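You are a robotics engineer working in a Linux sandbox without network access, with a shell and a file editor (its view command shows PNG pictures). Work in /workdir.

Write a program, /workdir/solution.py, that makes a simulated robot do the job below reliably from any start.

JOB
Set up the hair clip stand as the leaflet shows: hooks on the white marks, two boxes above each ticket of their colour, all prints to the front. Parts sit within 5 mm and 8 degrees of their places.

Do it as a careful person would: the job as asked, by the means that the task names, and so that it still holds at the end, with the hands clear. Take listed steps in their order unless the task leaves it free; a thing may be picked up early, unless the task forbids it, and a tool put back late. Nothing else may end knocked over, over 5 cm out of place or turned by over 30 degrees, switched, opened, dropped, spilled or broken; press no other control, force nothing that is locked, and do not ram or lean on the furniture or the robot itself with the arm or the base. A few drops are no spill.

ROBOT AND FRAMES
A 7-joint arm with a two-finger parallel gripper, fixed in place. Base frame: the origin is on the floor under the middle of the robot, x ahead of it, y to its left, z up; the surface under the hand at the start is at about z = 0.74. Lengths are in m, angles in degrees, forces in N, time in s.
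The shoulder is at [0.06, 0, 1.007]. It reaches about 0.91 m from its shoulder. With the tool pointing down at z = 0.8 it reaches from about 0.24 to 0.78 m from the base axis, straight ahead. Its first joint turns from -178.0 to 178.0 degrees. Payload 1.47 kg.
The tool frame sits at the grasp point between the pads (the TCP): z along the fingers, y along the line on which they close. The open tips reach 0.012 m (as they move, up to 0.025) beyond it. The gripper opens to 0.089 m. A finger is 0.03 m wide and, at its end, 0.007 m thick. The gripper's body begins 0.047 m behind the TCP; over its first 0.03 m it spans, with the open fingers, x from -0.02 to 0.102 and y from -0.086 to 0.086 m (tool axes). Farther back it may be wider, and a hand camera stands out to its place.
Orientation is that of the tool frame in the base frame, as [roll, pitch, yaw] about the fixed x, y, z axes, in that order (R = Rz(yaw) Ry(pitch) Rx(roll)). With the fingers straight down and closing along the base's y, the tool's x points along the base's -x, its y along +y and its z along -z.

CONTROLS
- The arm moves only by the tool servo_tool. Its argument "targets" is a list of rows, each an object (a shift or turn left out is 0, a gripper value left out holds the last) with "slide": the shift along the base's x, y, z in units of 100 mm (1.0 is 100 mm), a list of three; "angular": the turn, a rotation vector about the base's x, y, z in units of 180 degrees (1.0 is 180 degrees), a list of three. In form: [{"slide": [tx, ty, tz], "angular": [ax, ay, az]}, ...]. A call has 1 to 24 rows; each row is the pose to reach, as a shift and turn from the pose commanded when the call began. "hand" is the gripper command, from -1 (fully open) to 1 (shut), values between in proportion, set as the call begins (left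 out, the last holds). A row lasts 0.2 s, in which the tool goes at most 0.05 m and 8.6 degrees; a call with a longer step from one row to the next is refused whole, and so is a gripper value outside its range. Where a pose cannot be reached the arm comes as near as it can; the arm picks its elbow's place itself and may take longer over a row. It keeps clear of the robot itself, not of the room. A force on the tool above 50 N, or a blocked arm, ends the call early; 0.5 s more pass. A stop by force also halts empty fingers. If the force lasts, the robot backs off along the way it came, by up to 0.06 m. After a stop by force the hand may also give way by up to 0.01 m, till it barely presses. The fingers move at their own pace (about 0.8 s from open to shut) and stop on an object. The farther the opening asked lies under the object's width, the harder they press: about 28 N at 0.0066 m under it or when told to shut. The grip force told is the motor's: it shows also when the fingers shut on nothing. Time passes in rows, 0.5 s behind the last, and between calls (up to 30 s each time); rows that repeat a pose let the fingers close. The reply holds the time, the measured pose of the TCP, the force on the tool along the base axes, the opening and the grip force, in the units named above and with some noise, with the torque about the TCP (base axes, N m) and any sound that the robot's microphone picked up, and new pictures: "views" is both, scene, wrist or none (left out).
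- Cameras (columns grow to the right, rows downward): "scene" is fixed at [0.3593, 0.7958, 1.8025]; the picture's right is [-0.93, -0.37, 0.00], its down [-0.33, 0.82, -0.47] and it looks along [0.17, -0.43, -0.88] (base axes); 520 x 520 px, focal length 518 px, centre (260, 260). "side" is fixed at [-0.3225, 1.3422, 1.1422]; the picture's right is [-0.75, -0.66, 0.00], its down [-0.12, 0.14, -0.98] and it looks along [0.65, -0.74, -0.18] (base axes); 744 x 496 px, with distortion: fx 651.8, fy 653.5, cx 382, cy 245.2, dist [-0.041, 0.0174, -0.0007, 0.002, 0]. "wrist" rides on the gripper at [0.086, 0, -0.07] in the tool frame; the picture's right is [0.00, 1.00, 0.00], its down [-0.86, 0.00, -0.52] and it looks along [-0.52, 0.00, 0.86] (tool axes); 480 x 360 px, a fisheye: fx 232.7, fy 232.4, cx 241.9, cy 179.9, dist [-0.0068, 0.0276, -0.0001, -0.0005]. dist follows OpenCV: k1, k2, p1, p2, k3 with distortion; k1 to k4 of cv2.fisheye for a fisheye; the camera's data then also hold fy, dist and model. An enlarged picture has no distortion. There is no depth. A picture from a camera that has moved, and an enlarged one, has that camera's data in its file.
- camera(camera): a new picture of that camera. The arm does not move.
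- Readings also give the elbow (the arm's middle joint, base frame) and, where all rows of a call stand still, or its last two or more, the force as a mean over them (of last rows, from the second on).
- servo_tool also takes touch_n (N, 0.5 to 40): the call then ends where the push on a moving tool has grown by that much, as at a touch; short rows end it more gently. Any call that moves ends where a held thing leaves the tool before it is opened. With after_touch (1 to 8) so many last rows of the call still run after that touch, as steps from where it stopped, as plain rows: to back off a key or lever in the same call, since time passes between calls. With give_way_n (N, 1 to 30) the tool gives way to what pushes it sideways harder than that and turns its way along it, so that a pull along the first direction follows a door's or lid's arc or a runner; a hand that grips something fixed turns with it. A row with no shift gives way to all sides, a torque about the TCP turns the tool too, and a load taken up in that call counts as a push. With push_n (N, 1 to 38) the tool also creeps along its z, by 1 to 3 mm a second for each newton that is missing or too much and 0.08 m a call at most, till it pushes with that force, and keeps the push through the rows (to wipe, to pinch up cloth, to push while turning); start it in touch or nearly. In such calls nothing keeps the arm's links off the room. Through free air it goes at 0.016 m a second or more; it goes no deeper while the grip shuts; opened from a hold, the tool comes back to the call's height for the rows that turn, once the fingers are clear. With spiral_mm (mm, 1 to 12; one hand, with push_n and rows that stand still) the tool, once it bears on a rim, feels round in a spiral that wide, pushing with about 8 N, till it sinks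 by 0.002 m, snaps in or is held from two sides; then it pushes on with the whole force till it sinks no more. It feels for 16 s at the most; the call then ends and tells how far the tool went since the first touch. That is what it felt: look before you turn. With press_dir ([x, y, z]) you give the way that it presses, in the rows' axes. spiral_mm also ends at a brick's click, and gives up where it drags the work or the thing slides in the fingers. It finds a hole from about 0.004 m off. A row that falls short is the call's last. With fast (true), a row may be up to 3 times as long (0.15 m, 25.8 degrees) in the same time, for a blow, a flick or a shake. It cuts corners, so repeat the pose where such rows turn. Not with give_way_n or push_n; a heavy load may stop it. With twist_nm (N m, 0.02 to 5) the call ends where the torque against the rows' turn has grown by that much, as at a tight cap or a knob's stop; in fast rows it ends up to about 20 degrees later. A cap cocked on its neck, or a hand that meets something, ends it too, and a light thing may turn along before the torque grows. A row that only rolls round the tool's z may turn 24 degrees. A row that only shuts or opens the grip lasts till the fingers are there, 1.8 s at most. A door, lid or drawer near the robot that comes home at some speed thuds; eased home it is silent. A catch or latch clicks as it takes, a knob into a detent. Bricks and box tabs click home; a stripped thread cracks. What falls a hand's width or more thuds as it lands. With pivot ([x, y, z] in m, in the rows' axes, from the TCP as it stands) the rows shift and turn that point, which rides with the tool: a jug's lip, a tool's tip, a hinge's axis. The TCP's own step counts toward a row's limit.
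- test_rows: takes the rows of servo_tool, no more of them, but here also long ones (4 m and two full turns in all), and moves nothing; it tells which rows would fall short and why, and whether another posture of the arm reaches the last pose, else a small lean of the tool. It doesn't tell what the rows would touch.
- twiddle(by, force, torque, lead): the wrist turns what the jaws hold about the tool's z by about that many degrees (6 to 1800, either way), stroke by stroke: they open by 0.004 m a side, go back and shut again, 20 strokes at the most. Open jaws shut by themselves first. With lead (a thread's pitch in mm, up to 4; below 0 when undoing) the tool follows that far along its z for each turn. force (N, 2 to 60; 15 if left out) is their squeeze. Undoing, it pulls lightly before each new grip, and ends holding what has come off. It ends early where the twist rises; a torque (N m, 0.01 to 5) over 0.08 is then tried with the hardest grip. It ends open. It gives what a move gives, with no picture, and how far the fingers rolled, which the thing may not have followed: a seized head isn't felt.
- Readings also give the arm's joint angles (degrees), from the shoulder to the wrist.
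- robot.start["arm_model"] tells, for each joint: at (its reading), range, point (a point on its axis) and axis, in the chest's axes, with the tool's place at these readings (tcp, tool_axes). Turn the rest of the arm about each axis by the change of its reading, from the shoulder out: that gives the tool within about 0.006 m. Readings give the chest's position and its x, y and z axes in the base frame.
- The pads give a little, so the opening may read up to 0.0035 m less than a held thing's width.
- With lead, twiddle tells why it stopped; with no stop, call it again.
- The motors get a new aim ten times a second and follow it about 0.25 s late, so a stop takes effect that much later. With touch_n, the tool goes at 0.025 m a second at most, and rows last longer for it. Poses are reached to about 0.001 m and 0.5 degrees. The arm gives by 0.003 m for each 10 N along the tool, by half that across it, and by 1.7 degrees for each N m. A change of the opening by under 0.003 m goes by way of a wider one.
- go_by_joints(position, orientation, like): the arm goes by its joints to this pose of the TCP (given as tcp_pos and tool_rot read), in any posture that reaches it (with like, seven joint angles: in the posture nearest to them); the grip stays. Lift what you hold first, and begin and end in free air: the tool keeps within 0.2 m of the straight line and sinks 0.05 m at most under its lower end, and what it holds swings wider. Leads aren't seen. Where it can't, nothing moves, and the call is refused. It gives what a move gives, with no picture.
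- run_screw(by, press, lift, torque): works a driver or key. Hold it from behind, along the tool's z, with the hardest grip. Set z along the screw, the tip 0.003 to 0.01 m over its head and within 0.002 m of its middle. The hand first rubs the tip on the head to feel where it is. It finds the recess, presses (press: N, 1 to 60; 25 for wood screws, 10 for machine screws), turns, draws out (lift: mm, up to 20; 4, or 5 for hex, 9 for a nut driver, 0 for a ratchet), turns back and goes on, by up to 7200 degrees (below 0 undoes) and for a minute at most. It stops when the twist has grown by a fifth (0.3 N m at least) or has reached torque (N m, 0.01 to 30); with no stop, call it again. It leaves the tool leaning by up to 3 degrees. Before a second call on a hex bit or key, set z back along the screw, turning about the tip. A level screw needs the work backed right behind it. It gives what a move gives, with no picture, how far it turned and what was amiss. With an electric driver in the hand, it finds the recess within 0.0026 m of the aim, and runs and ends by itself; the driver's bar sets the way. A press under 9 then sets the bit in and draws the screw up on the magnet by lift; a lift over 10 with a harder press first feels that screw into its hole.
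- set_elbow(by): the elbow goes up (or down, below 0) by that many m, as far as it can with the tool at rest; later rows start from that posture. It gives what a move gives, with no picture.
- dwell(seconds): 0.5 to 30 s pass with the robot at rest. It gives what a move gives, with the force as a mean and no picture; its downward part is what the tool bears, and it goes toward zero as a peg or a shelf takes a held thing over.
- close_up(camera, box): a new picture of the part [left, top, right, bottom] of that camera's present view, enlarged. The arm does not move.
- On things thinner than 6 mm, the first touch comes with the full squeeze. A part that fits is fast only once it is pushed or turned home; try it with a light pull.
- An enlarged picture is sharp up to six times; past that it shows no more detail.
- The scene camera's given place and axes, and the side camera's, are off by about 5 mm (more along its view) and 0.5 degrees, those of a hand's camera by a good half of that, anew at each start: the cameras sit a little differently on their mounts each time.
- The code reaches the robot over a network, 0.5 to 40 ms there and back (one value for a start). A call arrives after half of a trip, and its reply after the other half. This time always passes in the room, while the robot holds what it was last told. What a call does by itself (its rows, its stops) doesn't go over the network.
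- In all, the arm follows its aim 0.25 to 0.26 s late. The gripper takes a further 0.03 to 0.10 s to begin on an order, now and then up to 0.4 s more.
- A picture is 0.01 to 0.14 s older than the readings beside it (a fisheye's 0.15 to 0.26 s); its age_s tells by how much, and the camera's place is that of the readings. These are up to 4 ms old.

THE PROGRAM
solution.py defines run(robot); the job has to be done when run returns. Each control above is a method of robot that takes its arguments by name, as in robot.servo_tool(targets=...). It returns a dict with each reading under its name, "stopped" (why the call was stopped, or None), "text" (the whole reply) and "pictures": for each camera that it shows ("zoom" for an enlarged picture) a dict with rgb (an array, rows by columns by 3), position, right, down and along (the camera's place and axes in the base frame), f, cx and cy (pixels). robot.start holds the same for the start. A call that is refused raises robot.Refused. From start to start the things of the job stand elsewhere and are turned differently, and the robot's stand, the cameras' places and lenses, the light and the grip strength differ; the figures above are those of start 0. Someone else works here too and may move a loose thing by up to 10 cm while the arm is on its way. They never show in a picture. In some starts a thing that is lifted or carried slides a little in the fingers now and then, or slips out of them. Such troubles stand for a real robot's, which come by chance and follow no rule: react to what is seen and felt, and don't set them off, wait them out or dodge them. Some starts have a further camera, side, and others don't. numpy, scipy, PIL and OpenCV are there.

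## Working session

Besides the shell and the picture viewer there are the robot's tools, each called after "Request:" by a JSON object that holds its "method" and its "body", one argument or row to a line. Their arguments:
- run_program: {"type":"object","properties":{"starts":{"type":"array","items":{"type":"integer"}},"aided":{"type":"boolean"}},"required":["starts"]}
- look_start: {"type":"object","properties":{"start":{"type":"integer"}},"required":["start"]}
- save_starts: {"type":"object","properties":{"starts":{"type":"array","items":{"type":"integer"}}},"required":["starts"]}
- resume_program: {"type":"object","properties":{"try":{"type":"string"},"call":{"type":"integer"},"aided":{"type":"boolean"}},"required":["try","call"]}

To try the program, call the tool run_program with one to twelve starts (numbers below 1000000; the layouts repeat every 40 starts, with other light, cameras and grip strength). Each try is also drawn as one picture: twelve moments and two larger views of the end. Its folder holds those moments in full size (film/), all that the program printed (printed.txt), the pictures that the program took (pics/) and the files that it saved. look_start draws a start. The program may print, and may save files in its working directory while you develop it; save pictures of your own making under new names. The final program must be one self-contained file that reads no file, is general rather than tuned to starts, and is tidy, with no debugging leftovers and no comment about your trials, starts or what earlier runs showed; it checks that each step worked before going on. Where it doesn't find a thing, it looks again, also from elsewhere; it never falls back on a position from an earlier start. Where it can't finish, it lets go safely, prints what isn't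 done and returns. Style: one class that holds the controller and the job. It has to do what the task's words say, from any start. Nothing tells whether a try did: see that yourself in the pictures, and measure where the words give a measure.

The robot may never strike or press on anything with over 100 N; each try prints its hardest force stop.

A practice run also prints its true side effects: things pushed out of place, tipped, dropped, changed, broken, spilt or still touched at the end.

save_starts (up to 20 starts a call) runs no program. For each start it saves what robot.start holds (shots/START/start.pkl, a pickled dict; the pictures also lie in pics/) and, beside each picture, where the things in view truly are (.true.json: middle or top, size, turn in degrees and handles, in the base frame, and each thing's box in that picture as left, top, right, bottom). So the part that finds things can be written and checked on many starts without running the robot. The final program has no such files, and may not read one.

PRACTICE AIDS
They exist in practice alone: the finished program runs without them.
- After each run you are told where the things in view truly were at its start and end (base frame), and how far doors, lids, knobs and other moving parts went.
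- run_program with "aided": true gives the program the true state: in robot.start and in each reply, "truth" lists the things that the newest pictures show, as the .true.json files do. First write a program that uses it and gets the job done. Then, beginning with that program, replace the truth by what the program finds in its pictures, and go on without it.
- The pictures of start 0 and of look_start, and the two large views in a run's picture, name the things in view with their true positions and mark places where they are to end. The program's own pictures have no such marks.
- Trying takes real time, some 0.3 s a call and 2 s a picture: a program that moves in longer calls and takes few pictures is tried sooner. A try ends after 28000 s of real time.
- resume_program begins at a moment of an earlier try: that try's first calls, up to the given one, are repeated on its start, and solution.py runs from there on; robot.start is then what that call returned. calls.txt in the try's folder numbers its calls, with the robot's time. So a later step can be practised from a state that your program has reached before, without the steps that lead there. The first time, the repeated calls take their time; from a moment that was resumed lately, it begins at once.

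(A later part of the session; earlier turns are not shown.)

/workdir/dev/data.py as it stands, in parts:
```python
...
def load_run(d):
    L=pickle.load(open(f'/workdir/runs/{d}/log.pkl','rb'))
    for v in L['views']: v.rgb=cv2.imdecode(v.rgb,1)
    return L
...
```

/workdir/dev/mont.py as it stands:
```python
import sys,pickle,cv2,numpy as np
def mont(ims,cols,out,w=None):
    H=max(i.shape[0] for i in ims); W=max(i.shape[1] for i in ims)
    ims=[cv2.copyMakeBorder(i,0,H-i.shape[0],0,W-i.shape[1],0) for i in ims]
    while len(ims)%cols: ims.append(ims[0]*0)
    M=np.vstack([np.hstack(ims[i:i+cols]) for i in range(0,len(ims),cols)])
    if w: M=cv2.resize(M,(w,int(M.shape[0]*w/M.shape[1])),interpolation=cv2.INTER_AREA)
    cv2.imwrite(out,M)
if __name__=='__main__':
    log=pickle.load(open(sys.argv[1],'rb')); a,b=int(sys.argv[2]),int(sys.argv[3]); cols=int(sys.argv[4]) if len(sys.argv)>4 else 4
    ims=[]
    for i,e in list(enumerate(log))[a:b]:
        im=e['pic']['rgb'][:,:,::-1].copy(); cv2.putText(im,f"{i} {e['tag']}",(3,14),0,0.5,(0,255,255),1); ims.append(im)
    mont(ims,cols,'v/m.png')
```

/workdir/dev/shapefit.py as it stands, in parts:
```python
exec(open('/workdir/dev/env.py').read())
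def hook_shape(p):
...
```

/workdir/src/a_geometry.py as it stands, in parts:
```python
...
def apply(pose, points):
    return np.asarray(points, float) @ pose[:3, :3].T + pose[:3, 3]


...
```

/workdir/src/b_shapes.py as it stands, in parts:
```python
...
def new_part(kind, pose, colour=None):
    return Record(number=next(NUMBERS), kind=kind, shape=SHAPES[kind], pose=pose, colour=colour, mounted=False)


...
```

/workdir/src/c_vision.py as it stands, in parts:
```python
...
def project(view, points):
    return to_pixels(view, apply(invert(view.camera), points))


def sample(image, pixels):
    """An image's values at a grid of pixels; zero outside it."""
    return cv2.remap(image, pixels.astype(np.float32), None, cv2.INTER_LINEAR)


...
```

```bash
cd /workdir; cat src/f_grips.py; sed -n 1,300p src/g_job.py
```

```text
# ---------------------------------------------------------------- grips and routes

DOWN = turn('y', 180)
CLOSING = {'x': turn('z', 90) @ DOWN, 'y': DOWN, 'z': turn('x', 90) @ DOWN}


def make_grips(axis, face, gap, xs, ys, zs, pitches, rolls=(0,), cost=0.0):
    """Ways to pinch the block `face` of a part along one of its axes, with a cost for each.

    `hold` is the tool's pose in the held part. `reach` is its pose before the fingers close:
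    with a roll, they stand askew and tip the part into line as they shut.
    """
    width = np.ptp(face[:, 'xyz'.index(axis)])
    tip = fingertip(width)
    pad = np.array(list(itertools.product(np.arange(-14, 15, 2.0), [0], tip - np.arange(1, 36, 2.0))))
    holds, reaches, costs = [], [], []
    for point, pitch in itertools.product(itertools.product(xs, ys, zs), pitches):
        hold = shift(*point) @ CLOSING[axis] @ turn('y', pitch) @ shift(z=5 - tip)
        touching = apply(hold, pad)[inside(apply(hold, pad), face[None])[:, 0]]
        if len(touching) < 20:
            continue
        off_middle = np.linalg.norm((touching.mean(0) - face.mean(0))[:2])
        for roll, flip in itertools.product(rolls, (np.eye(4), turn('z', 180))):
            holds.append(hold @ flip)
            reaches.append(shift(*point) @ turn('x', roll) @ shift(*np.negative(point)) @ holds[-1])
            costs.append(cost + 100 / len(touching) + off_middle / 15 + abs(pitch) / 30 + abs(roll) / 5 + bool(roll))
    return Record(width=width, opening=width + 2 * gap, holds=np.array(holds), reaches=np.array(reaches),
                  costs=np.array(costs))


def both_ways(*values):
    return sorted({sign * value for value in values for sign in (1, -1)}, key=abs)


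BAR, CLIP = block(-135, 135, -4, 4, -11, 11), block(-13, 13, -7.8, 7.8, -26, 0)
BOX, SIGN = block(-28, 28, -8, 8, 0, 72), block(-135, 135, -2, 2, 0, 62)
PITCHES = both_ways(0, 10, 20, 30, 40, 50)
GRIPS = {
    'bar': [make_grips('y', BAR, 7, both_ways(0, 20, 40), [0], (-3, 0, 3, 6, 9), PITCHES[:9], range(-42, 43, 7))],
    'hook': [make_grips('y', CLIP, 5.5, both_ways(0, 4, 8), [0], (-9, -6, -3), PITCHES)],
    'box': [make_grips('x', BOX, 6, [0], both_ways(0, 3, 6), (58, 64, 69), PITCHES)],
    'sign': [make_grips('y', SIGN, 8, both_ways(0, 20, 40), [0], (44, 50), PITCHES)],
}
RELEASE_GAP = 4.0
BACK_OFF = 60.0
LIFTS = {'bar': 80, 'hook': 60, 'box': 110, 'sign': 70}
BAR_SEAT = shift(0, 30.3, 161)
HOOK_SEAT = shift(z=15)
SIGN_SEAT = shift(0, 55.2, 200)
ROWS = (-6.7, -29.7)
HOLE_PLAY = 4.2
INSPECTED = list(itertools.product((-110, 110), (-60, 45), (120, 180)))
NUDGES = {'box': [(0, 0, 0), (0, 0, -3), (0, 0, 3), (3, 0, 0), (-3, 0, 0)], None: [(0, y, 0) for y in both_ways(0, 1, 2)]}
APPROACHES = {'bar': ((-12, 65), (-2, 24), (0, 24)), 'hook': ((0, 45), (0, 30)), 'sign': ((0, 42), (0, 26))}


def seat_of(step, stand):
    """Where a step's part belongs, in the stand's frame."""
    if step.kind in ('bar', 'sign'):
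        return BAR_SEAT if step.kind == 'bar' else SIGN_SEAT
    if step.kind == 'hook':
        bar = apply(invert(stand.pose), step.base.part.pose[:3, 3])
        return shift(bar[0] / 2 + step.x, bar[1], BAR_SEAT[2, 3]) @ HOOK_SEAT
    return on_rod(step, stand, step.y) @ shift(z=-HOLE_PLAY)


def on_rod(step, stand, y):
    """A box's pose in the stand's frame with its hole centred on its hook's rod, or ahead of it."""
    rod = apply(invert(stand.pose) @ step.base.part.pose, ROD)[::-1]
    return shift(np.interp(y, rod[:, 1], rod[:, 0]), y, np.interp(y, rod[:, 1], rod[:, 2]) - HOLE_Z)


def route_for(step, stand):
    """The poses that a step's part passes through: waiting, lined up, on its way, and in its place."""
    seat = seat_of(step, stand)
    if step.kind == 'box':
        bend, tip = apply(invert(stand.pose) @ step.base.part.pose, ROD)[1:, 1]
        stops = [on_rod(step, stand, y) for y in (tip - 20, tip - 8, tip, bend, step.y)]
    else:
        stops = [shift(0, y, z) @ seat for y, z in APPROACHES[step.kind]]
    return [stand.pose @ stop for stop in stops + [seat]]


def misfit(step, stand):
    """How far a step's part is from its place: along the stand's axes (mm), and in all (degrees)."""
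    seat, pose = seat_of(step, stand), invert(stand.pose) @ step.part.pose
    if step.kind == 'bar' and pose[0, 0] < 0:
        pose = pose @ turn('z', 180)
    return apply(pose, step.part.shape.middle) - apply(seat, step.part.shape.middle), difference(pose, seat)[1]


# ---------------------------------------------------------------- the controller and the job

class HairClipStand:
    """Drives the arm, keeps track of the parts on the table, and does the leaflet's steps.

    A step that goes wrong raises RuntimeError, and is tried again from a new look.
    """

    def __init__(self, robot):
        self.robot, self.arm = robot, read_arm(robot.start)
        self.note(robot.start)
        self.aim = self.tool
        self.camera_on_tool = invert(self.tool) @ read_view(robot.start['pictures']['wrist']).given
        self.mount_error = np.eye(4)
        self.table_rgb = self.table = self.bare = self.free_radius = self.stand = None
        self.in_work = self.held = self.held_width = self.hold = None
        self.parts, self.steps = [], []

    # ------------------------------------------------------------ moving

    def note(self, reply):
        self.tool = shift(*np.multiply(reply['tcp_pos'], 1000)) @ turn('xyz', reply['tool_rot'])
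        self.joints, self.opening = np.array(reply['joint angles']), reply['opening'] * 1000
        return reply

    def moved(self, reply):
        """Takes in a move's readings and makes sure that a held part is still there."""
        self.note(reply)
        if self.held:
            self.held.pose = self.tool @ invert(self.hold)
            if self.opening < 0.5 * self.held_width:
                self.aim, lost, self.held = self.tool, self.held, None
                raise RuntimeError(f'the {lost.kind} slipped out of the fingers')
        return reply['stopped']

    def jump(self, pose, joints):
        """Goes to a pose in free air by the joints, which also ends closest to it."""
        try:
            reply = self.robot.go_by_joints(
                position=list(pose[:3, 3] / 1000), like=list(joints),
                orientation=list(Rotation.from_matrix(pose[:3, :3]).as_euler('xyz', degrees=True)))
        except self.robot.Refused as refusal:
            raise RuntimeError(f'a move was refused: {refusal}') from refusal
        self.aim = pose
        if self.moved(reply) or difference(self.tool, pose)[0] > 6:
            self.aim = self.tool
            raise RuntimeError('a move through free air was stopped')

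    def slide(self, poses, touch=None, pace=15.0):
        """Follows straight lines through the poses; with touch (N), tells whether a touch ended it."""
        start, path = self.aim, [self.aim]
        for pose in poses:
            distance, angle = difference(path[-1], pose)
            count, origin = max(1, int(np.ceil(max(distance / pace, angle / 5)))), path[-1]
            path += [blend(origin, pose, k / count) for k in range(1, count + 1)]
        rows = [{'slide': list((pose[:3, 3] - start[:3, 3]) / 100),
                 'angular': list(to_step(pose @ invert(start))[3:] / np.pi)} for pose in path[1:25]]
        reply = self.robot.servo_tool(targets=rows, **({'touch_n': touch} if touch else {}))
        self.aim = path[len(rows)]
        if self.moved(reply):
            passed = [blend(a, b, share) for a, b in zip(path, path[1:]) for share in np.linspace(0, 1, 30)]
            self.aim = min(passed, key=lambda pose: np.linalg.norm(pose[:3, 3] - self.tool[:3, 3]))
            if not touch:
                raise RuntimeError('the hand met something on its way')
            return True
        return self.slide(path[25:], touch, pace) if len(path) > 25 else False

    def trim(self):
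        """Takes out what the arm has left between its aim and its place."""
        for _ in range(2):
            miss = self.aim[:3, 3] - self.tool[:3, 3]
            if not 0.7 < np.linalg.norm(miss) < 5:
                break
            self.moved(self.robot.servo_tool(targets=[{'slide': list(0.8 * miss / 100)}] * 2))

    def line_up(self, pose):
        """Comes to a nearby pose in free air as exactly as the arm can."""
        self.jump(pose, inverse(self.arm, pose[None], self.joints[None])[0][0])
        self.trim()

    def set_opening(self, opening):
        hand = float(np.clip(1 - opening / 44.5, -1, 1))
        self.note(self.robot.servo_tool(targets=[{}], hand=hand))

    def obstacles(self, but=None):
        """The table, the robot's own column and every part that is not in the hand."""
        x, y, z = self.arm.shoulder
        room = solids(np.eye(4), [block(-1500, 1500, -1500, 1500, TABLE_Z - 100, TABLE_Z),
                                  block(x - 80, x + 80, y - 80, y + 80, TABLE_Z, z + 70)])
        others = [solids(part.pose, part.shape.body) for part in self.parts if part not in (but, self.held)]
        return tuple(map(np.concatenate, zip(room, *others)))

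    def leeway(self, joints):
        """Tool poses for rows of joint angles, and the least gap of hand, load and arm at each."""
        poses, obstacles = forward(self.arm, joints)[0], self.obstacles()
        gaps = np.minimum(clearance(poses, hand_blocks(self.opening), obstacles),
                          arm_clearance(self.arm, joints, obstacles))
        if self.held:
            gaps = np.minimum(gaps, clearance(poses @ invert(self.hold), self.held.shape.body, obstacles))
        return poses, gaps

    def way_margin(self, stops):
        """How much more room than needed a way by the joints through these postures leaves."""
        weights = np.array([1, 1, 1, 1, 0.4, 0.4, 0.25]) / 1.2
        joints = np.concatenate([np.linspace(a, b, int(np.abs((b - a) * weights).max()) + 2)
                                 for a, b in zip(stops, stops[1:])])
        poses, gaps = self.leeway(joints)
        needed = np.full(len(gaps), 30.0)
        for end in (0, -1):
            away = np.linalg.norm(poses[:, :3, 3] - poses[end, :3, 3], axis=1)
            needed = np.minimum(needed, gaps[end] - 0.3 * abs(gaps[end]) + 0.1 * away)
        return (gaps - needed).min()

    def raised(self, joints, height):
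        """A posture with the tool lifted to a height, and drawn in as far as the reach asks."""
        pose = forward(self.arm, joints[None])[0][0]
        inward = unit((self.arm.shoulder - pose[:3, 3]) * [1, 1, 0])
        options = np.array([shift(*inward * pull + [0, 0, max(0, height - pose[2, 3])]) @ pose
                            for pull in (0, 25, 50, 100, 150, 200, 250)])
        found, strain = inverse(self.arm, options, np.tile(joints, (len(options), 1)))
        usable = np.isfinite(strain) & (np.abs(found - joints).max(1) < 90)
        return found[usable.argmax()] if usable.any() else joints

    def travel(self, pose, joints):
        """Goes to a pose by the lowest way that keeps clear of everything known."""
        ways = [[self.joints, joints]]
        for height in TABLE_Z + np.array([160, 220, 280, 340, 400, 460]):
            if self.way_margin(ways[-1]) >= 0:
                break
            up, over = self.raised(self.joints, height), self.raised(joints, height)
            for way in ([self.joints, up, joints], [self.joints, over, joints], [self.joints, up, over, joints]):
                ways.append(way)
                if self.way_margin(way) >= 0:
                    break
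        way = max(ways, key=self.way_margin)
        if self.way_margin(way) < -15:
            raise RuntimeError('there is no clear way')
        stops = []
        for a, b in zip(way, way[1:]):
            stops += list(np.linspace(a, b, int(np.ceil(np.abs(b - a)[:6].max() / 75 - 0.01)) + 1)[1:])
        for stop in stops[:-1]:
            self.jump(forward(self.arm, stop[None])[0][0], stop)
        self.jump(pose, joints)

    # ------------------------------------------------------------ looking

    def wrist_view(self, picture):
        view = read_view(picture)
        view.camera, view.tool, view.opening = view.given @ self.mount_error, self.tool, self.opening
        return view

    def look(self):
        """A picture from the hand, once the arm has come to rest."""
        reply = self.robot.servo_tool(targets=[{}], views='wrist')
        self.moved(reply)
        return self.wrist_view(reply['pictures']['wrist'])

    def zoom(self, view, points, margin=12.0):
        """An enlarged picture of the points in the view just taken."""
        pixels, size = project(view, points), np.array(view.rgb.shape[1::-1])
        half = np.clip(np.ptp(pixels, axis=0).max() / 2 + margin, 40, 120)
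        centre = np.clip((pixels.min(0) + pixels.max(0)) / 2, half, size - half)
        reply = self.robot.close_up(camera='wrist', box=[float(edge) for edge in np.r_[centre - half, centre + half]])
        return self.wrist_view(reply['pictures']['zoom'])

    def look_at(self, target, heading, tilt, distance):
        """Looks at a point from as nearly as it can the given way: heading and tilt of the line of sight."""
        options = list(itertools.product((0, -25, 25, -50, 50, 180), (0, -12, -24, 10), range(0, 360, 45), (1, 1.25)))
        sights = np.array([turn('z', heading + swing) @ turn('y', -tilt - nod) @ DOWN for swing, nod, _, _ in options])
        poses = np.array([shift(*target) @ sight @ turn('z', 90 + roll) @ shift(z=-distance * scale)
                          for sight, (_, _, roll, scale) in zip(sights, options)]) @ invert(self.camera_on_tool)
        lean = np.degrees(np.arccos(np.clip(-poses[:, 2, 2], -1, 1)))
        costs = (np.degrees(np.arccos(np.clip(sights[:, :3, 2] @ sights[0, :3, 2], -1, 1))) / 6 + lean / 25
                 + [4 * (scale - 1) for *_, scale in options])
        wrists = poses[:, :3, 3] - 150 * poses[:, :3, 2]
        indoors = on_table(wrists, self.table, 70) | (np.linalg.norm((wrists - self.arm.shoulder)[:, :2], axis=1) < 500)
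        poses, costs = poses[indoors & (lean < 65)], costs[indoors & (lean < 65)]
        joints, strain = postures(self.arm, poses)
        costs += strain + np.abs(joints - self.joints).max(1) / 150
        costs[self.leeway(joints)[1] < 25] = np.inf
        if not np.isfinite(costs).any():
            raise RuntimeError('there is no place to look from')
        self.travel(poses[costs.argmin()], joints[costs.argmin()])
        return self.look()

    def heading_of(self, point):
        return np.degrees(np.arctan2(*(point - self.arm.shoulder)[1::-1]))

    def read_colours(self, views, covered=()):
        for view in views:
            if not hasattr(view, 'colours'):
                view.colours = colour_maps(view.rgb, self.table_rgb)
            view.open = open_pixels(view, covered)

    def others(self, part):
        return [other for other in self.parts if other is not part]

    def of_kind(self, *kinds):
        return [part for part in self.parts if part.kind in kinds]

    def loose(self, kind, colour):
        return [part for part in self.of_kind(kind) if part.colour == colour and not part.mounted]

    def look_closely(self, part):
        """A picture of a part from where the hand is, and an enlarged one."""
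        view = self.look()
        return [view, self.zoom(view, apply(part.pose, part.shape.points))]

    def look_around(self, target, distance):
        """Pictures of a place from three sides."""
        return [self.look_at(target, self.heading_of(target) + swing, 22, distance) for swing in (70, 180, -70)]

    def refit(self, part, views, slack, **options):
        """Fits a part to the views, and tells whether it is about where it was taken to be."""
        before = part.pose
        fit_edges([part], views, slack, self.others(part), **options)
        if part.support < 0.55:
            part.pose = before
        elif part is self.stand:
            pose, part.pose = part.pose, before
            self.shift_stand(pose)
        return part.support >= 0.55

    def turn_to_print(self, part, views):
        """Turns a part's model round if the views show its print on the other side; tells if it did."""
        self.read_colours(views[:1] if views[-1].fisheye is None else views)
        wrong = part.kind in ('box', 'sign') and print_evidence(
            [view for view in views if view.fisheye is not None], part, self.parts) < -0.08
        if wrong:
            part.pose = part.pose @ turn('z', 180)
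        return wrong

    # ------------------------------------------------------------ finding the parts

    def find(self, views, kind, colour=None, wanted=1, centre=None, radius=None):
        """The best few places of a kind of part, over the whole table or, from close views, about a centre."""
        close = centre is not None and kind in HOLDERS
        if centre is None:
            centre, radius = (self.table.min(0) + self.table.max(0)) / 2, np.ptp(self.table, axis=0).max() / 2
        taken = [part for part in self.parts if HOLDERS.get(kind) != part.kind and HOLDERS.get(part.kind) != kind
                 and not part.mounted and part is not self.held]

        def allowed(places):
            free = on_table(places, self.table, -40 if kind == 'leaflet' else -10)
            return free & (distance_to(places + [0, 0, 5], bodies_of(taken)).min(-1) > 4) if taken else free

        found = [part for rest in RESTS.get(kind, [np.eye(4)]) + (FALLEN[kind] if close else [])
                 for part in candidates(views, kind, colour, rest, centre, radius, allowed, 2 + 2 * wanted)]
        for part in found:
            fit_edges([part], views, LOOSE if close else STANDING, self.parts if close else self.of_kind('stand'))
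        best = []
        for part in sorted(found, key=lambda part: -part.score - part.support):
            if part.score + part.support > 0.9 and all(apart(part, other) for other in best + self.of_kind(kind)):
                best.append(part)
        for part in best[:wanted]:
            if kind in ('box', 'sign', 'leaflet') and part.pose[:2, 1] @ (part.pose[:3, 3] - self.arm.shoulder)[:2] < 0:
                part.pose = part.pose @ turn('z', 180)
        return best[:wanted]

    def sweep(self):
        """Pictures of the whole table from an arc high above it."""
        scene = read_view(self.robot.start['pictures']['scene'])
        green = table_pixels(scene.rgb)
        self.table_rgb = np.median(scene.rgb[green], axis=0)
        rays = np.c_[(np.argwhere(green)[::20, ::-1] - scene.centre) / scene.focal, np.ones(green.sum())[::20]]
        rays = rays @ scene.camera[:3, :3].T
        points = scene.camera[:3, 3] + rays * (TABLE_Z - scene.camera[2, 3]) / rays[:, 2:]
        right, left = np.percentile([self.heading_of(point) for point in points], [2, 98])
        views = []
        for heading in np.linspace(left - 10, right + 10, 5):
            pose = (shift(*self.arm.shoulder[:2]) @ turn('z', heading) @ shift(440, 0, TABLE_Z + 400)
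                    @ turn('y', -35) @ turn('z', 180) @ DOWN)
            self.travel(pose, postures(self.arm, [pose])[0][0])
            views.append(self.look())
        self.table_rgb = np.median(np.concatenate([view.rgb[table_pixels(view.rgb)] for view in views]), axis=0)
        return views

    def survey(self):
        """Finds the things on the table, measures the stand and reads its tickets."""
        views = self.sweep()
        self.read_colours(views)
        self.bare, self.free_radius = bare_table(views)
        self.table = cv2.convexHull(self.bare[:, :2].astype(np.float32))[:, 0]
        for kind in ('stand', 'leaflet'):
            self.parts += self.find(views, kind)
            self.read_colours(views, self.parts)
        self.stand, = self.of_kind('stand')
        tickets = self.study_stand(views)
        for kind in ('carton', 'hook holder', 'sign'):
            self.parts += self.find(views, kind)
        for sign in self.of_kind('sign'):
            self.parts += self.find(views, 'sign holder', centre=middle_of(sign), radius=130)
            self.turn_to_print(sign, views)
        for kind in ('bar holder', 'bar'):
            self.parts += self.find(views, kind)
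        for kind in ('box', 'hook'):
            for holder in self.of_kind(HOLDERS[kind]):
                self.take_stock(middle_of(holder), kind)
        return tickets
```

```bash
cd /workdir; sed -n 301,630p src/g_job.py
```

```text
    def take_stock(self, place, kind):
        """Looks closely round a place, and there finds anew the loose parts of a kind, and their holder."""
        views = self.look_around(np.r_[place[:2], TABLE_Z + 25], 240 if kind == 'hook' else 310)
        self.read_colours(views, self.of_kind('stand', 'leaflet'))
        for part in self.of_kind(HOLDERS[kind], kind):
            if not part.mounted and np.linalg.norm((middle_of(part) - place)[:2]) < 170:
                self.parts.remove(part)
        for sort, colour, count in STOCK[kind]:
            missing = count - sum(part.colour == colour for part in self.of_kind(sort))
            if missing:
                self.parts += self.find(views, sort, colour, missing, place, 200)
        for part in self.of_kind(kind):
            if not part.mounted:
                self.turn_to_print(part, views)

    def missing(self, kind, colour):
        wanted = sum((step.kind, step.colour) == (kind, colour) for step in self.steps)
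        return wanted - sum(part.colour == colour for part in self.of_kind(kind))

    def search(self, step):
        """Looks for a step's part where it was last, then at its holder, the stand and all over the table."""
        places = [step.last_seen] if step.last_seen is not None else []
        places += [middle_of(part) for part in self.of_kind(HOLDERS[step.kind]) + [self.stand]]
        places += [apply(shift(*self.arm.shoulder) @ turn('z', heading), [radius, 0, 0])
                   for radius in (450, 680) for heading in range(-180, 180, 30)]
        done = []
        for place in places:
            if not self.missing(step.kind, step.colour):
                return
            if on_table(place, self.table, -20) and all(np.linalg.norm((place - old)[:2]) > 110 for old in done):
                done.append(place)
                self.take_stock(place, step.kind)

    def find_stand(self):
        """Finds the stand near its last place, and takes what is on it along."""
        stand = self.stand
        views = self.look_around(apply(stand.pose, [0, 0, 70]), 420)
        self.read_colours(views, self.of_kind('leaflet'))
        self.parts.remove(stand)
        found = self.find(views, 'stand', centre=middle_of(stand), radius=160)
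        self.parts.append(stand)
        if not found:
            raise RuntimeError('the stand was not found')
        self.shift_stand(found[0].pose)

    def shift_stand(self, pose):
        change = pose @ invert(self.stand.pose)
        for part in self.parts:
            if part.mounted or part is self.stand:
                part.pose = change @ part.pose

    def study_stand(self, far_views):
        """Measures the stand, and with it the hand camera's true place; returns the tickets' colours."""
        target, views = apply(self.stand.pose, [0, 0, 70]), []
        front = np.degrees(np.arctan2(self.stand.pose[1, 1], self.stand.pose[0, 1]))
        for swing in sorted((0, 90, 180, 270), key=lambda swing: (self.heading_of(target) - front - swing) % 360):
            views.append(self.look_at(target, front + swing, 30, 330))
        self.mount_error = fit_edges([self.stand], views + far_views, [10, 10, 1, 0.05, 0.05, 5],
                                     mount_slack=[3, 3, 4, 0.4, 0.4, 0.4], reaches=(8, 6, 4, 3, 2, 1.5, 1, 1, 1))
        views = [self.look_at(apply(self.stand.pose, [0, -72, 25]), front, 40, 230)]
        self.read_colours(views)
        shares = {(x, colour): colour_share(views, self.stand, patch(x - 26, x + 26, -75.3, 24, 31), [colour], [])[0]
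                  for x in MARKS for colour in BOX_COLOURS}
        self.shares = shares
        return dict(max((list(zip(MARKS, order)) for order in itertools.permutations(BOX_COLOURS)),
                        key=lambda tickets: sum(shares[ticket] for ticket in tickets)))

    # ------------------------------------------------------------ planning a grasp

    def rate(self, poses, opening, obstacles):
        """For rows of tool poses close to each other, a cost by their gaps and strain, and the first postures."""
        costs, first = np.full(len(poses), np.inf), np.zeros((len(poses), 7))
        gaps = clearance(poses.reshape(-1, 4, 4), hand_blocks(opening), obstacles, 8).reshape(poses.shape[:2])
        clear = gaps.min(1, initial=8) > 1.2
        if clear.any():
            first[clear], strain = postures(self.arm, poses[clear, 0])
            for column in range(1, poses.shape[1]):
                joints, more = inverse(self.arm, poses[clear, column], first[clear])
                usable = (np.abs(joints - first[clear]).max(1) < 60) & (arm_clearance(self.arm, joints, obstacles) > 5)
                strain = np.where(usable, np.maximum(strain, more), np.inf)
            costs[clear] = strain + 1.5 * np.maximum(0, 6 / gaps[clear].min(1) - 1)
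        return costs, first

    def rate_route(self, part, holds, width, route):
        """Costs and first postures for taking a part along a route with these holds, and letting go."""
        poses = [pose @ holds for pose in route] + [route[-1] @ holds @ shift(z=-back) for back in (25, BACK_OFF)]
        return self.rate(np.stack(poses, 1), width + 2 * RELEASE_GAP, self.obstacles(but=part))

    def plan(self, part, route):
        """The best grip with which the part can be both picked up and taken along the route."""
        best = None
        for grips in GRIPS[part.kind]:
            picks = part.pose @ grips.reaches
            wrists = np.linalg.norm(picks[:, :3, 3] - 150 * picks[:, :3, 2] - self.arm.shoulder, axis=1)
            order = np.argsort(grips.costs)
            order = order[(picks[order, 2, 2] < -0.5) & (wrists[order] < 745)]
            for batch in np.split(order, range(120, len(order), 120)) if len(order) else []:
                if best and best.cost < grips.costs[batch[0]]:
                    break
                stops = [picks[batch] @ shift(z=-back) for back in (BACK_OFF, 30, 12, 0)]
                costs, joints = self.rate(np.stack(stops + [shift(z=LIFTS[part.kind]) @ stops[-1]], 1),
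                                          grips.opening, self.obstacles())
                usable = np.isfinite(costs)
                costs[usable] += self.rate_route(part, grips.holds[batch[usable]], grips.width, route)[0]
                costs += grips.costs[batch]
                i = costs.argmin()
                if costs[i] < (best.cost if best else np.inf):
                    best = Record(cost=costs[i], width=grips.width, opening=grips.opening, joints=joints[i],
                                  hold=grips.holds[batch[i]], reach=grips.reaches[batch[i]])
        return best

    def resting_routes(self, part, fallen=False):
        """Routes to free places for setting a part down, those with it upright and nearby first."""
        if part.kind == 'sign':
            places = [holder.pose @ turn('z', yaw) @ RESTS['sign'][0]
                      for holder in self.of_kind('sign holder') for yaw in (0, 180)]
            yield from ([shift(z=z) @ place for z in (45, 25, 0)] for place in places)
        reach = np.linalg.norm((self.bare - self.arm.shoulder)[:, :2], axis=1)
        spots = self.bare[(self.free_radius > 55) & (self.bare[:, :2] % 50 == 0).all(1) & (reach > 330) & (reach < 660)]
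        spots = spots[np.argsort(np.linalg.norm(spots - middle_of(part), axis=1))]
        around = bodies_of(self.others(part))
        for rest in SET_DOWN[part.kind] + (FALLEN[part.kind] if fallen else []):
            rest = shift(*-apply(rest, part.shape.middle)[:2]) @ rest
            places = np.array([shift(*spot) @ turn('z', yaw) @ rest for spot in spots for yaw in range(0, 360, 45)])
            for place in places[clearance(places, part.shape.body, around) > 35][:100]:
                corners = apply(place, part.shape.points[::8])[:, None, :2]
                if (self.free_radius[np.linalg.norm(corners - self.bare[:, :2], axis=2).argmin(1)] > 20).all():
                    yield [shift(z=z) @ place for z in (60, 25, 0)]

    # ------------------------------------------------------------ picking and placing

    def hover(self, part, route):
        """Brings the open hand over a part, as a fresh look shows it, and returns the plan for its grasp."""
        for _ in range(4):
            plan, before = self.plan(part, route), part.pose
            if not plan:
                raise RuntimeError(f'there is no way to grip the {part.kind}')
            self.set_opening(plan.opening)
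            self.travel(part.pose @ plan.reach @ shift(z=-BACK_OFF), plan.joints)
            views = self.look_closely(part)
            if not (self.refit(part, views, LEVEL) or self.refit(part, views, LEVEL, reaches=WIDE_REACHES)):
                raise RuntimeError(f'the {part.kind} is not where it was')
            if difference(before, part.pose)[0] < 5:
                return plan
        raise RuntimeError(f'the {part.kind} could not be measured')

    def pick(self, part, route, lift):
        """Grips a part in a way that suits the route, and lifts it."""
        plan = self.hover(part, route)
        pose = part.pose @ plan.reach
        self.line_up(pose @ shift(z=-30))
        if self.slide([pose], touch=5) and difference(self.tool, pose)[0] > 2:
            raise RuntimeError(f'the fingers met something beside the {part.kind}')
        self.trim()
        self.set_opening(0)
        if not -4.5 < self.opening - plan.width < 3:
            raise RuntimeError(f'the fingers did not close on the {part.kind}')
        miss = (invert(self.aim) @ self.tool)[:3, 3] * [1, 0, 1]
        self.held, self.held_width, self.hold = part, plan.width, plan.hold @ shift(*miss)
        self.slide([shift(z=lift) @ self.aim], pace=12)

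    def carry(self, route):
        """Takes the held part to the beginning of a route."""
        (cost,), (joints,) = self.rate_route(self.held, self.hold[None], self.held_width, route)
        if not np.isfinite(cost):
            raise RuntimeError(f'the {self.held.kind} cannot be placed as it is held')
        self.travel(route[0] @ self.hold, joints)

    def measure_held(self):
        """Finds out whether the held part has slid or turned between the pads; returns the pictures."""
        part, across, views = self.held, self.tool[:3, 1], self.look_closely(self.held)
        level = unit(np.cross(across, [0, 0, 1]) + 1e-3 * self.tool[:3, 0])
        axes, long = np.transpose([level, across, np.cross(level, across)]), part.kind in ('bar', 'sign')
        if not (self.refit(part, views, [3, 0.1, 5, 0.1, 3, 0.1] if long else [0.3, 0.1, 5, 0.1, 0.2, 0.1], axes=axes)
                or self.refit(part, views, [8, 0.1, 10, 0.1, 10, 0.1], axes=axes, reaches=WIDE_REACHES)):
            raise RuntimeError(f'the {part.kind} has shifted too far in the fingers')
        turned = self.turn_to_print(part, views)
        self.hold = invert(part.pose) @ self.tool
        if turned:
            raise RuntimeError(f'the {part.kind} faces the wrong way')
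        return views

    def insert(self, route):
        """Takes the held part along a route into its place, feeling to the sides if it catches."""
        kind = self.held.kind
        for nudge in NUDGES.get(kind, NUDGES[None]):
            poses = [shift(*route[-1][:3, :3] @ nudge) @ pose @ self.hold for pose in route]
            if kind == 'box':
                poses[3:] = [pose @ self.hold for pose in route[3:]]
            self.line_up(poses[1])
            self.slide(poses[2:-1] + [shift(z=-1.5) @ poses[-1]], touch=4 if kind == 'box' else 7, pace=5)
            if difference(self.tool, poses[-1])[0] < 4:
                return
            self.slide([poses[1]], pace=5)
        raise RuntimeError(f'the {kind} did not go in')

    def release(self):
        self.held = None
        self.set_opening(self.held_width + 2 * RELEASE_GAP)
        self.slide([self.aim @ shift(z=-BACK_OFF)], pace=12)

    def set_down(self, route):
        """Lowers the held part at the end of a route till it rests, and lets go."""
        self.carry(route)
        self.line_up(route[1] @ self.hold)
        self.slide([shift(z=-6) @ route[-1] @ self.hold], touch=4, pace=5)
        self.release()

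    def put_aside(self):
        """Sets the held part down wherever that can be done as it is held."""
        for route in self.resting_routes(self.held, fallen=True):
            if np.isfinite(self.rate_route(self.held, self.hold[None], self.held_width, route)[0][0]):
                return self.set_down(route)
        raise RuntimeError(f'there is no place to set the {self.held.kind} down')

    def regrip(self, part, route):
        """Moves a part that cannot be taken along the route as it lies to where it can."""
        start = part.pose
        for aside in self.resting_routes(part):
            part.pose = aside[-1]
            helps, part.pose = self.plan(part, route), start
            if helps and self.plan(part, aside):
                self.pick(part, aside, LIFTS[part.kind])
                return self.set_down(aside)
        raise RuntimeError(f'there is no way to grip the {part.kind}')

    # ------------------------------------------------------------ the job

    def mount(self, step):
        """Fetches a loose part for a step and puts it in its place."""
        if self.missing(step.kind, step.colour):
            self.search(step)
        route = route_for(step, self.stand)
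        plans = [(part, self.plan(part, route)) for part in self.loose(step.kind, step.colour)]
        if not plans:
            raise RuntimeError(f'no {step.kind} was found')
        part, plan = min(plans, key=lambda pair: 100 * (pair[0].pose[2, 2] > 0.8) + (pair[1].cost if pair[1] else 99))
        self.in_work = part
        if not plan:
            self.regrip(part, route)
        self.pick(part, route, LIFTS[part.kind])
        self.carry(route)
        if not self.refit(self.stand, self.measure_held(), [3, 3, 0.1, 0.02, 0.02, 2]):
            self.find_stand()
            self.carry(route_for(step, self.stand))
            self.refit(self.stand, self.measure_held(), [3, 3, 0.1, 0.02, 0.02, 2])
        self.insert(route_for(step, self.stand))
        part.mounted, step.part, self.in_work = True, part, None
        self.release()

    def adjust(self, step):
        """Shifts a part that is on the stand, but not quite in its place."""
        part, seat = step.part, self.stand.pose @ seat_of(step, self.stand)
        if part.pose[:3, 0] @ seat[:3, 0] < 0:
            seat = seat @ turn('z', 180)
        route = [shift(z=3) @ seat, seat]
        self.pick(part, route, 3)
        try:
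            self.slide([pose @ self.hold for pose in route], touch=7, pace=4)
        finally:
            self.release()

    def inspect(self):
        """Measures what is on the stand from both its ends, and strikes out the steps whose part is gone."""
        steps, views = [step for step in self.steps if step.part], []
        target = apply(self.stand.pose, [0, 0, 150])
        along = np.degrees(np.arctan2(self.stand.pose[1, 0], self.stand.pose[0, 0]))
        for swing in (0, 180) if (self.tool[:3, 3] - target) @ self.stand.pose[:3, 0] < 0 else (180, 0):
            views.append(self.look_at(target, along + swing, 36, 280))
            views.append(self.zoom(views[-1], apply(self.stand.pose, INSPECTED)))
        if not self.refit(self.stand, views, LEVEL):
            raise RuntimeError('the stand is not where it was')
        axes = self.stand.pose[:3, :3]
        for step in steps:
            part = step.part
            there = (self.refit(part, views, MOUNTED, axes=axes)
                     or self.refit(part, views, LOOSE, axes=axes, reaches=WIDE_REACHES))
            if not there or (step.base and not step.base.part):
                self.parts.remove(part)
                step.part, step.last_seen = None, middle_of(part)
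                print(f'the {part.kind} is not on the stand')

    def out_of_place(self, step, distance, angle):
        if not step.part:
            return True
        offset, turned = misfit(step, self.stand)
        return np.linalg.norm(offset) > distance or turned > angle

    def recover(self, step):
        """Gets the hand empty and free after a mishap, and forgets where the part in work was."""
        if self.held:
            self.put_aside()
        else:
            self.set_opening(min(89, max(self.opening, GRIPS[step.kind][0].opening)))
            self.slide([shift(z=40) @ self.aim], touch=10)
        if self.in_work:
            self.parts.remove(self.in_work)
            step.last_seen, self.in_work = middle_of(self.in_work), None

    def list_steps(self, tickets):
        """The leaflet's steps, in their order."""
        def step(kind, base=None, colour=None, **place):
            return Record(kind=kind, base=base, colour=colour, part=None, last_seen=None, tries=0, **place)

        bar = step('bar')
        hooks = [step('hook', bar, x=x) for x in (MARKS[1], MARKS[0], MARKS[2])]
        return [bar, *hooks, *[step('box', hook, tickets[hook.x], y=y) for y in ROWS for hook in hooks], step('sign')]

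    def run(self):
        self.steps = self.list_steps(self.survey())
        failed = None
        while True:
            todo = [step for step in self.steps if self.out_of_place(step, 3, 6) and (not step.part or step.tries < 4)]
            if not todo or todo[0].tries > 4:
                break
            step = todo[0]
            step.tries += 1
            try:
                if failed:
                    self.recover(failed)
                failed = None
                self.adjust(step) if step.part else self.mount(step)
                self.inspect()
            except RuntimeError as trouble:
                print(f'{trouble}; trying again')
                failed = step
```

```bash
cd /workdir; cat dev/overlay.py dev/env.py dev/data.py; cat layouts.py | head -60
```

```text
# ================= development overlay
import pickle, time, os, traceback
exec(open('/workdir/dev/data.py').read())
LOG=[]; TRUTH={}
_fit=fit_edges; _ev=print_evidence; _print=print
def say(*a): print(f'[{Dev.now:.0f}]',*a,flush=True)
def print(*a,**k):
    if 'file' not in k: say('PRINT',*a)
    _print(*a,**k)
def true_err(p):
    c=[x for x in Dev.truth if NAMES.get(x['name'],x['name'])==p.kind]
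    if not c: return ''
    m=middle_of(p); x=min(c,key=lambda x:np.linalg.norm(np.multiply(x['centre'],1000)-m))
    return f"ERR {np.round(p.pose[:3,:3].T@(m-np.multiply(x['centre'],1000)),1)} y{x['yaw']:.0f} t{x['tilt']:.0f}"
def print_evidence(views,part,parts):
    e=_ev(views,part,parts); say('  print',part.kind,f'{e:.2f}'); return e
def fit_edges(parts,views,slack,others=(),**kw):
    before=[p.pose for p in parts]; m=_fit(parts,views,slack,others,**kw)
    if not Dev.quiet:
        for p,b in zip(parts,before):
            d=to_step(invert(b)@p.pose); say('  fit',brief(p),'d',np.round(d[:3],1),np.round(np.degrees(d[3:]),1),'v',[v.n for v in views][:3],true_err(p))
        LOG.append(('fit',[v.n for v in views],[(p.kind,p.pose,p.colour) for p in parts],[(p.kind,p.pose,p.colour) for p in others],[v.camera for v in views],before))
    return m
class Spy:
    def __init__(s,robot): s.r=robot; s.calls=0; s.start=robot.start; s.Refused=robot.Refused
    def __getattr__(s,n):
        f=getattr(s.r,n)
        def g(**k):
            s.calls+=1; r=f(**k)
            if r.get('truth') and n!='close_up':
                old=Dev.all_truth; Dev.truth=r['truth']
                for x in r['truth']:
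                    if not any(y['name']==x['name'] and np.linalg.norm(np.subtract(y['centre'],x['centre']))<0.004 for y in old):
                        old.append(x)
                        if Dev.surveyed and not(Dev.job.held and NAMES.get(x['name'])==Dev.job.held.kind and np.linalg.norm(np.multiply(x['centre'],1000)-middle_of(Dev.job.held))<30): say('  TRUTH new',x['name'],x['centre'],x['yaw'],x['tilt'])
            return r
        return g
class Dev(HairClipStand):
    now=0; quiet=False; views=[]; truth=[]; all_truth=[]; surveyed=False
    def note(s,r):
        Dev.now=r['time_s']; s.force=r['contact_force']
        if r['stopped']: say('  stopped:',r['stopped'][:50],r['contact_force'],'at',r['tcp_pos'],'call',s.robot.calls)
        for l in r['text'].split('\n'):
            if 'sound' in l or 'heard' in l: say('  ',l)
        return super().note(r)
    def survey(s):
        t=super().survey(); Dev.surveyed=True; say('tickets',list(t.values()),np.round([v for v in getattr(s,'shares',{}).values()],2)); return t
    def wrist_view(s,pic):
        v=super().wrist_view(pic); v.n=len(Dev.views); Dev.views.append(Record(**vars(v))); return v
    def find(s,views,kind,*a,**k):
        Dev.quiet=True; t=time.time()
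        try: out=super().find(views,kind,*a,**k)
        finally: Dev.quiet=False
        for p in out: say('found',brief(p),f'c={p.score:.2f}','v',views[0].n,true_err(p))
        if not out: say('found no',kind)
        LOG.append(('find',[v.n for v in views],[(p.kind,p.pose,p.colour) for p in out],[(p.kind,p.pose,p.colour,p.mounted) for p in s.parts],[v.camera for v in views]))
        return out
    def jump(s,pose,q):
        q0=s.joints; super().jump(pose,q); e=to_step(invert(pose)@s.tool)
        if np.abs(s.joints-q).max()>20 or np.linalg.norm(e[:3])>2: say('  jump',np.round(q),'got',np.round(s.joints),'err',np.round(e[:3],1),np.round(np.degrees(e[3:]),2))
    def trim(s):
        a=s.tool[:3,3]-s.aim[:3,3]; super().trim(); b=s.tool[:3,3]-s.aim[:3,3]
        if np.any(a!=b): say('  trim',np.round(a,1),np.round(b,1))
    def slide(s,poses,touch=None,**k):
        r=super().slide(poses,touch,**k)
        if touch:
            F=s.stand.pose[:3,:3].T; say('  slide touch' if r else '  slide free','end-goal',np.round(F@(s.tool[:3,3]-poses[-1][:3,3]),1),'F',np.round(F@s.force,1))
        return r
    def set_opening(s,o):
        super().set_opening(o)
        if o==0: say('  grip',round(s.opening,1),'F',s.force)
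    def hover(s,part,*a,**k):
        say('== hover',brief(part),'call',s.robot.calls); p=super().hover(part,*a,**k)
        say('plan',f'cost {p.cost:.1f}',np.round(p.reach[:3,3]),np.round(p.reach[:3,2],2),np.round(p.joints)); return p
    def inspect(s):
        Dev.quiet=True; n=len(Dev.views)
        try: super().inspect()
        finally: Dev.quiet=False
        st=[t for t in s.steps if t.part]
        LOG.append(('fit',list(range(n,n+4)),[(t.part.kind,t.part.pose,t.part.colour) for t in st],[('stand',s.stand.pose,None)],[v.camera for v in Dev.views[n:]]))
        say('  inspect v',n,f'stand {s.stand.support:.2f}',' | '.join(f"{t.kind[:2]} {' '.join(f'{x:.1f}' for x in misfit(t,s.stand)[0])} a{misfit(t,s.stand)[1]:.1f} s{t.part.support:.2f}" for t in st))
        if Dev.truth: say('   errs',' '.join(true_err(t.part)[4:] for t in st))
    def adjust(s,step): say('== ADJUST',step.kind); super().adjust(step)
    def regrip(s,part,route): say('== REGRIP',brief(part)); super().regrip(part,route)
def run(robot):
    t=time.time(); job=Dev.job=Dev(Spy(robot))
    try: job.run()
    except Exception: print(traceback.format_exc()[-600:])
    say('mount',np.round(to_step(job.mount_error)*[1,1,1,1e3,1e3,1e3],1),f'real {time.time()-t:.0f}s')
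    for v in Dev.views: v.rgb=cv2.imencode('.jpg',v.rgb,[cv2.IMWRITE_JPEG_QUALITY,95,cv2.IMWRITE_JPEG_SAMPLING_FACTOR,cv2.IMWRITE_JPEG_SAMPLING_FACTOR_444])[1]
    pickle.dump(dict(views=Dev.views,log=LOG,table=job.table,table_rgb=job.table_rgb,mount=job.mount_error,parts=[(p.kind,p.pose,p.colour) for p in job.parts],mounted=[p.mounted for p in job.parts],arm=job.arm,truth=Dev.all_truth),open('log.pkl','wb'))
import glob,time
for _f in sorted(glob.glob('/workdir/src/[a-y]_*.py')): exec(compile(open(_f).read(),_f,'exec'))
exec(open('/workdir/dev/data.py').read())
import pickle,glob,json,sys
sys.path.insert(0,'/workdir'); sys.path.insert(0,'/workdir/dev')
from mont import mont
from layouts import things
def truth_of(s,log):
    T=[]
    for x in [x for r in log for x in r.get('truth',[])]+things(s%40):
        if not any(y['name']==x['name'] and y['centre']==x['centre'] for y in T): T.append(x)
    return T
def surveys():
    for f in sorted(glob.glob('/workdir/runs/01[01]_start*/survey.pkl'),key=lambda f:int(f.split('start')[1].split('/')[0])):
        s=int(f.split('start')[1].split('/')[0]); log=pickle.load(open(f,'rb')); yield s,log,truth_of(s,log)
def tool_of(r):
    T=shift(*np.multiply(r['tcp_pos'],1000)); T[:3,:3]=Rotation.from_euler('xyz',r['tool_rot'],degrees=True).as_matrix(); return T
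def view_of(r):
    v=read_view(r['pictures']['wrist']); v.tool=tool_of(r); v.opening=r['opening']*1000; return v
NAMES={'peg stand':'stand','hook bar':'bar','header sign':'sign','bar hook':'hook','hair clip box':'box','slotted carton':'carton'}
def true_parts(T):
    out=[]
    for x in T:
        k=NAMES.get(x['name'],x['name'])
        if k not in SHAPES: continue
        m=SHAPES[k].middle if k!='hook' else np.array([0,-40.5,-15])
        out.append(new_part(k,shift(*np.multiply(x['centre'],1000))@turn('z',x['yaw'])@turn('x',x['tilt'])@shift(*-m)))
    return out
def overlay(v,parts,sc=2,box=None,occl=True):
    h,w=v.rgb.shape[:2]; x0,y0,x1,y1=box or (0,0,w,h)
    im=cv2.resize((255*(v.rgb[y0:y1,x0:x1,::-1]/255)**.75).astype(np.uint8),None,fx=sc,fy=sc,interpolation=cv2.INTER_CUBIC)
    for p in parts:
        P=outline(v,p)[0]
        if occl: P=P[in_sight(v,P,parts)]
        for u in project(v,P)-[x0,y0]:
            if np.abs(u).max()<3000: cv2.circle(im,tuple(((u+.5)*sc*8-4).astype(int)),8,(0,0,255) if p.kind!='box' else (0,255,255),-1,cv2.LINE_AA,3)
    return im
def brief(p):
    e=Rotation.from_matrix(p.pose[:3,:3]).as_euler('xyz',degrees=True)
    return f"{p.kind}{'/'+p.colour if p.colour else ''} {np.round(middle_of(p),1)} {np.round(e,1)} s={getattr(p,'support',0):.2f}/{getattr(p,'seen',0)}"
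np.set_printoptions(precision=2,suppress=True,linewidth=200)
def load_run(d):
    L=pickle.load(open(f'/workdir/runs/{d}/log.pkl','rb'))
    for v in L['views']: v.rgb=cv2.imdecode(v.rgb,1)
    return L
def fits_of(L,n):
    return [e for e in L['log'] if n in e[1]]
def show_fit(L,n,k=0,sc=1,box=None,plain=False):
    v=L['views'][n]; es=fits_of(L,n)
    if plain or not es: return overlay(v,[],sc,box)
    e=es[k]; v.camera=e[4][e[1].index(n)]
    return overlay(v,[new_part(*p) for p in e[2]],sc,box)
import json,glob,pickle,numpy as np
def things(s):
    out=[]
    for c in ['scene','side','wrist']:
        try: t=json.load(open(f'shots/{s}/pics/000_{c}.true.json'))['things']
        except FileNotFoundError: continue
        for x in t:
            if not any(y['name']==x['name'] and y['centre']==x['centre'] for y in out): out.append(x)
    return out
if __name__=='__main__':
  for s in range(40):
    st=pickle.load(open(f'shots/{s}/start.pkl','rb'))
    print('==',s,list(st['pictures']),'tcp',st['tcp_pos'],st['tool_rot'],'chest',st['chest position'],'cam',st['pictures']['scene']['position'])
    T=sorted(things(s),key=lambda x:(x['name'],x['centre'][0]))
    bx=[x for x in T if x['name']=='hair clip box']
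    for x in T:
        if x['name']!='hair clip box': print('   ',x['name'],x['centre'],x['size'],x['yaw'],x['tilt'])
    print('    boxes',len(bx),bx[0]['centre'],bx[-1]['centre'],[b['yaw'] for b in bx],bx[0]['size'])
```

```bash
cd /workdir; ls runs runs/015_start10; grep -v TRUTH runs/015_start10/trace.txt | grep -n -E "print|hover sign" | head -40; grep -v TRUTH runs/015_start10/trace.txt | awk '/hover sign/{f=1} f' | head -24 | cut -c1-190; nproc; cat dev/mont.py
```

```text
runs:
002_start1
004_start0
005_start0
006_start0
007_start0
008_start0
009_start0
009_start40
010_start0
010_start37
011_start1
011_start17
011_start18
011_start21
011_start23
011_start25
011_start30
011_start31
011_start34
011_start35
011_start4
011_start7
012_start12
012_start20
013_start13
013_start15
014_start12
014_start20
015_start10
015_start24

runs/015_start10:
calls.txt
film
film.png
log.pkl
pics
printed.txt
solution.py
trace.txt
8:[32]   print sign 0.17
18:[48]   print box 0.19
19:[48]   print box 0.18
20:[48]   print box 0.84
21:[48]   print box 0.25
22:[48]   print box 0.30
23:[48]   print box -0.24
110:[286]   print box 0.32
123:[323]   print box 0.43
175:[443]   print box -0.30
180:[463]   print box 0.30
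181:[463]   print box 0.30
182:[463]   print box 0.30
183:[463]   print box -0.95
192:[491]   print box 0.41
214:[556]   print box 0.15
234:[621]   print box 0.30
235:[621]   print box -0.20
243:[640]   print box 0.38
257:[683]   print box 0.15
262:[697] == hover sign [ 378.1 -219.4  776.8] [ -0.   -0.  158.2] s=0.72/237 call 501
268:[715]   print sign 0.00
289:[757]   print sign 0.99
290:[757] == hover sign [ 368.9 -213.7  782. ] [  2.2  -4.8 158. ] s=0.97/248 call 546
296:[774]   print sign 0.00
300:[788]   print sign 0.00
[697] == hover sign [ 378.1 -219.4  776.8] [ -0.   -0.  158.2] s=0.72/237 call 501
[704]   fit sign [ 379.8 -220.4  776.8] [ -0.    0.  158.2] s=0.89/95 d [-1.9  0.3  0. ] [-0.  0. -0.] v [158, 159] ERR [-1.8 -0.3  1.8] y158 t0
[704] plan cost 0.6 [-0.  0. 64.] [ 0.  0. -1.] [-35.  -7.   0. 143.   0.  45. -13.]
[707]   slide free end-goal [ 0.1  0.3 -0.2] F [ 0.2  0.7 -0.1]
[708]   grip 4.0 F [0.2, 0.2, 0.3]
[715]   fit sign [ 372.3  136.4 1011.7] [  0.2  -0.6 104.4] s=0.82/34 d [ 0.3 -0.  -1.7] [ 0.  -0.4  0.1] v [160, 161] ERR [-1.5  0.1  4.7] y104 t0
[715]   print sign 0.00
[715]   fit stand [424.5 150.1 850. ] [  0.2   0.  104.2] s=0.89/274 d [ 0.1  0.3 -0. ] [-0.  -0.  -0.1] v [160, 161] ERR [ 0.9 -0.8  0. ] y104 t0
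[717]   trim [0.7 0.  0.9] [-0.9  0.2 -0.5]
[719]   stopped: stopped in row 5: the force on the tool changed by [-0.8, -0.3, 1.3] at [0.3718, 0.1378, 1.0194] call 518
[719]   slide touch end-goal [ 0.4 -0.7 15.5] F [-0.1  0.9  1.3]
[722]   trim [0.7 0.4 0.4] [ 0.1 -0.1 -0.6]
[723]   stopped: stopped in row 5: the force on the tool changed by [-1.1, -0.1, 0.7] at [0.3704, 0.1364, 1.0193] call 522
[723]   slide touch end-goal [-0.6  0.  15.4] F [0.2 1.1 0.7]
[727]   stopped: stopped in row 5: the force on the tool changed by [-0.6, -0.5, 0.6] at [0.3735, 0.1377, 1.0199] call 525
[727]   slide touch end-goal [-0.1 -1.3 16. ] F [-0.3  0.7  0.6]
[730]   stopped: stopped in row 5: the force on the tool changed by [1.7, -0.2, -0.8] at [0.3702, 0.1371, 1.0191] call 528
[730]   slide touch end-goal [ 0.1 -1.  15.2] F [-0.6 -1.6 -0.8]
[734]   stopped: stopped in row 5: the force on the tool changed by [-2.0, -0.7, 1.5] at [0.3736, 0.1369, 1.0198] call 531
[734]   slide touch end-goal [-0.9 -0.2 15.9] F [-0.2  2.1  1.5]
[735] PRINT the sign did not go in; trying again
[739]   jump [-35.  -6.   0. 144.   0.  41. -13.] got [-34.  -6.  -1. 145.   0.  40. -13.] err [ 0.7 -0.1 -2. ] [-0.23  0.93  0.18]
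[742]   trim [ 0.6 -0.2  1. ] [ 0.5 -0.7  0.3]
[743]   stopped: stopped in row 3: the force on the tool changed by [-0.1, 0.6, 1.3] at [0.3773, -0.22, 0.8318] call 538
2
import sys,pickle,cv2,numpy as np
def mont(ims,cols,out,w=None):
    H=max(i.shape[0] for i in ims); W=max(i.shape[1] for i in ims)
    ims=[cv2.copyMakeBorder(i,0,H-i.shape[0],0,W-i.shape[1],0) for i in ims]
    while len(ims)%cols: ims.append(ims[0]*0)
    M=np.vstack([np.hstack(ims[i:i+cols]) for i in range(0,len(ims),cols)])
    if w: M=cv2.resize(M,(w,int(M.shape[0]*w/M.shape[1])),interpolation=cv2.INTER_AREA)
    cv2.imwrite(out,M)
if __name__=='__main__':
    log=pickle.load(open(sys.argv[1],'rb')); a,b=int(sys.argv[2]),int(sys.argv[3]); cols=int(sys.argv[4]) if len(sys.argv)>4 else 4
    ims=[]
    for i,e in list(enumerate(log))[a:b]:
        im=e['pic']['rgb'][:,:,::-1].copy(); cv2.putText(im,f"{i} {e['tag']}",(3,14),0,0.5,(0,255,255),1); ims.append(im)
    mont(ims,cols,'v/m.png')
```

```bash
cd /workdir; cat > dev/x_print.py <<'E'
exec(open('/workdir/dev/env.py').read())
def face(v,p,side,half=30,z0=0,z1=102,d=8.1):
    xs=np.arange(-half,half,0.5)*-side; zs=np.arange(z1,z0,-0.5)
    g=np.dstack([np.tile(xs,(len(zs),1)),np.full((len(zs),len(xs)),side*d),np.tile(zs[:,None],(1,len(xs)))])
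    return sample(v.rgb,project(v,apply(p.pose,g)))[:,:,::-1].copy()
ims=[]
for run in ['015_start10','015_start24']:
    L=load_run(run); n=0
    for e in L['log']:
        if e[0]=='find' and e[2] and e[2][0][0]=='box' and n<3:
            n+=1
            p=new_part(*e[2][0])
            for i,c in zip(e[1],e[4]):
                v=L['views'][i]; v.camera=c; s=np.sign((c[:3,3]-p.pose[:3,3])@p.pose[:3,1]); im=face(v,p,s); cv2.putText(im,f'{i} {s:.0f}',(2,12),0,.4,(0,255,255)); ims.append(im)
    n=0
    for e in L['log']:
        if e[0]=='fit' and len(e[2])==1 and e[2][0][0]=='box' and len(e[1])==2 and n<6:
            p=new_part(*e[2][0]); n+=1
            v=L['views'][e[1][0]]; v.camera=c=e[4][0]; s=np.sign((c[:3,3]-p.pose[:3,3])@p.pose[:3,1]); im=face(v,p,s); cv2.putText(im,f'{e[1][0]} {s:.0f}',(2,12),0,.4,(0,255,255)); ims.append(im)
mont(ims,10,'v/a.png')
E
python3 dev/x_print.py
```

```text
(no output)
```

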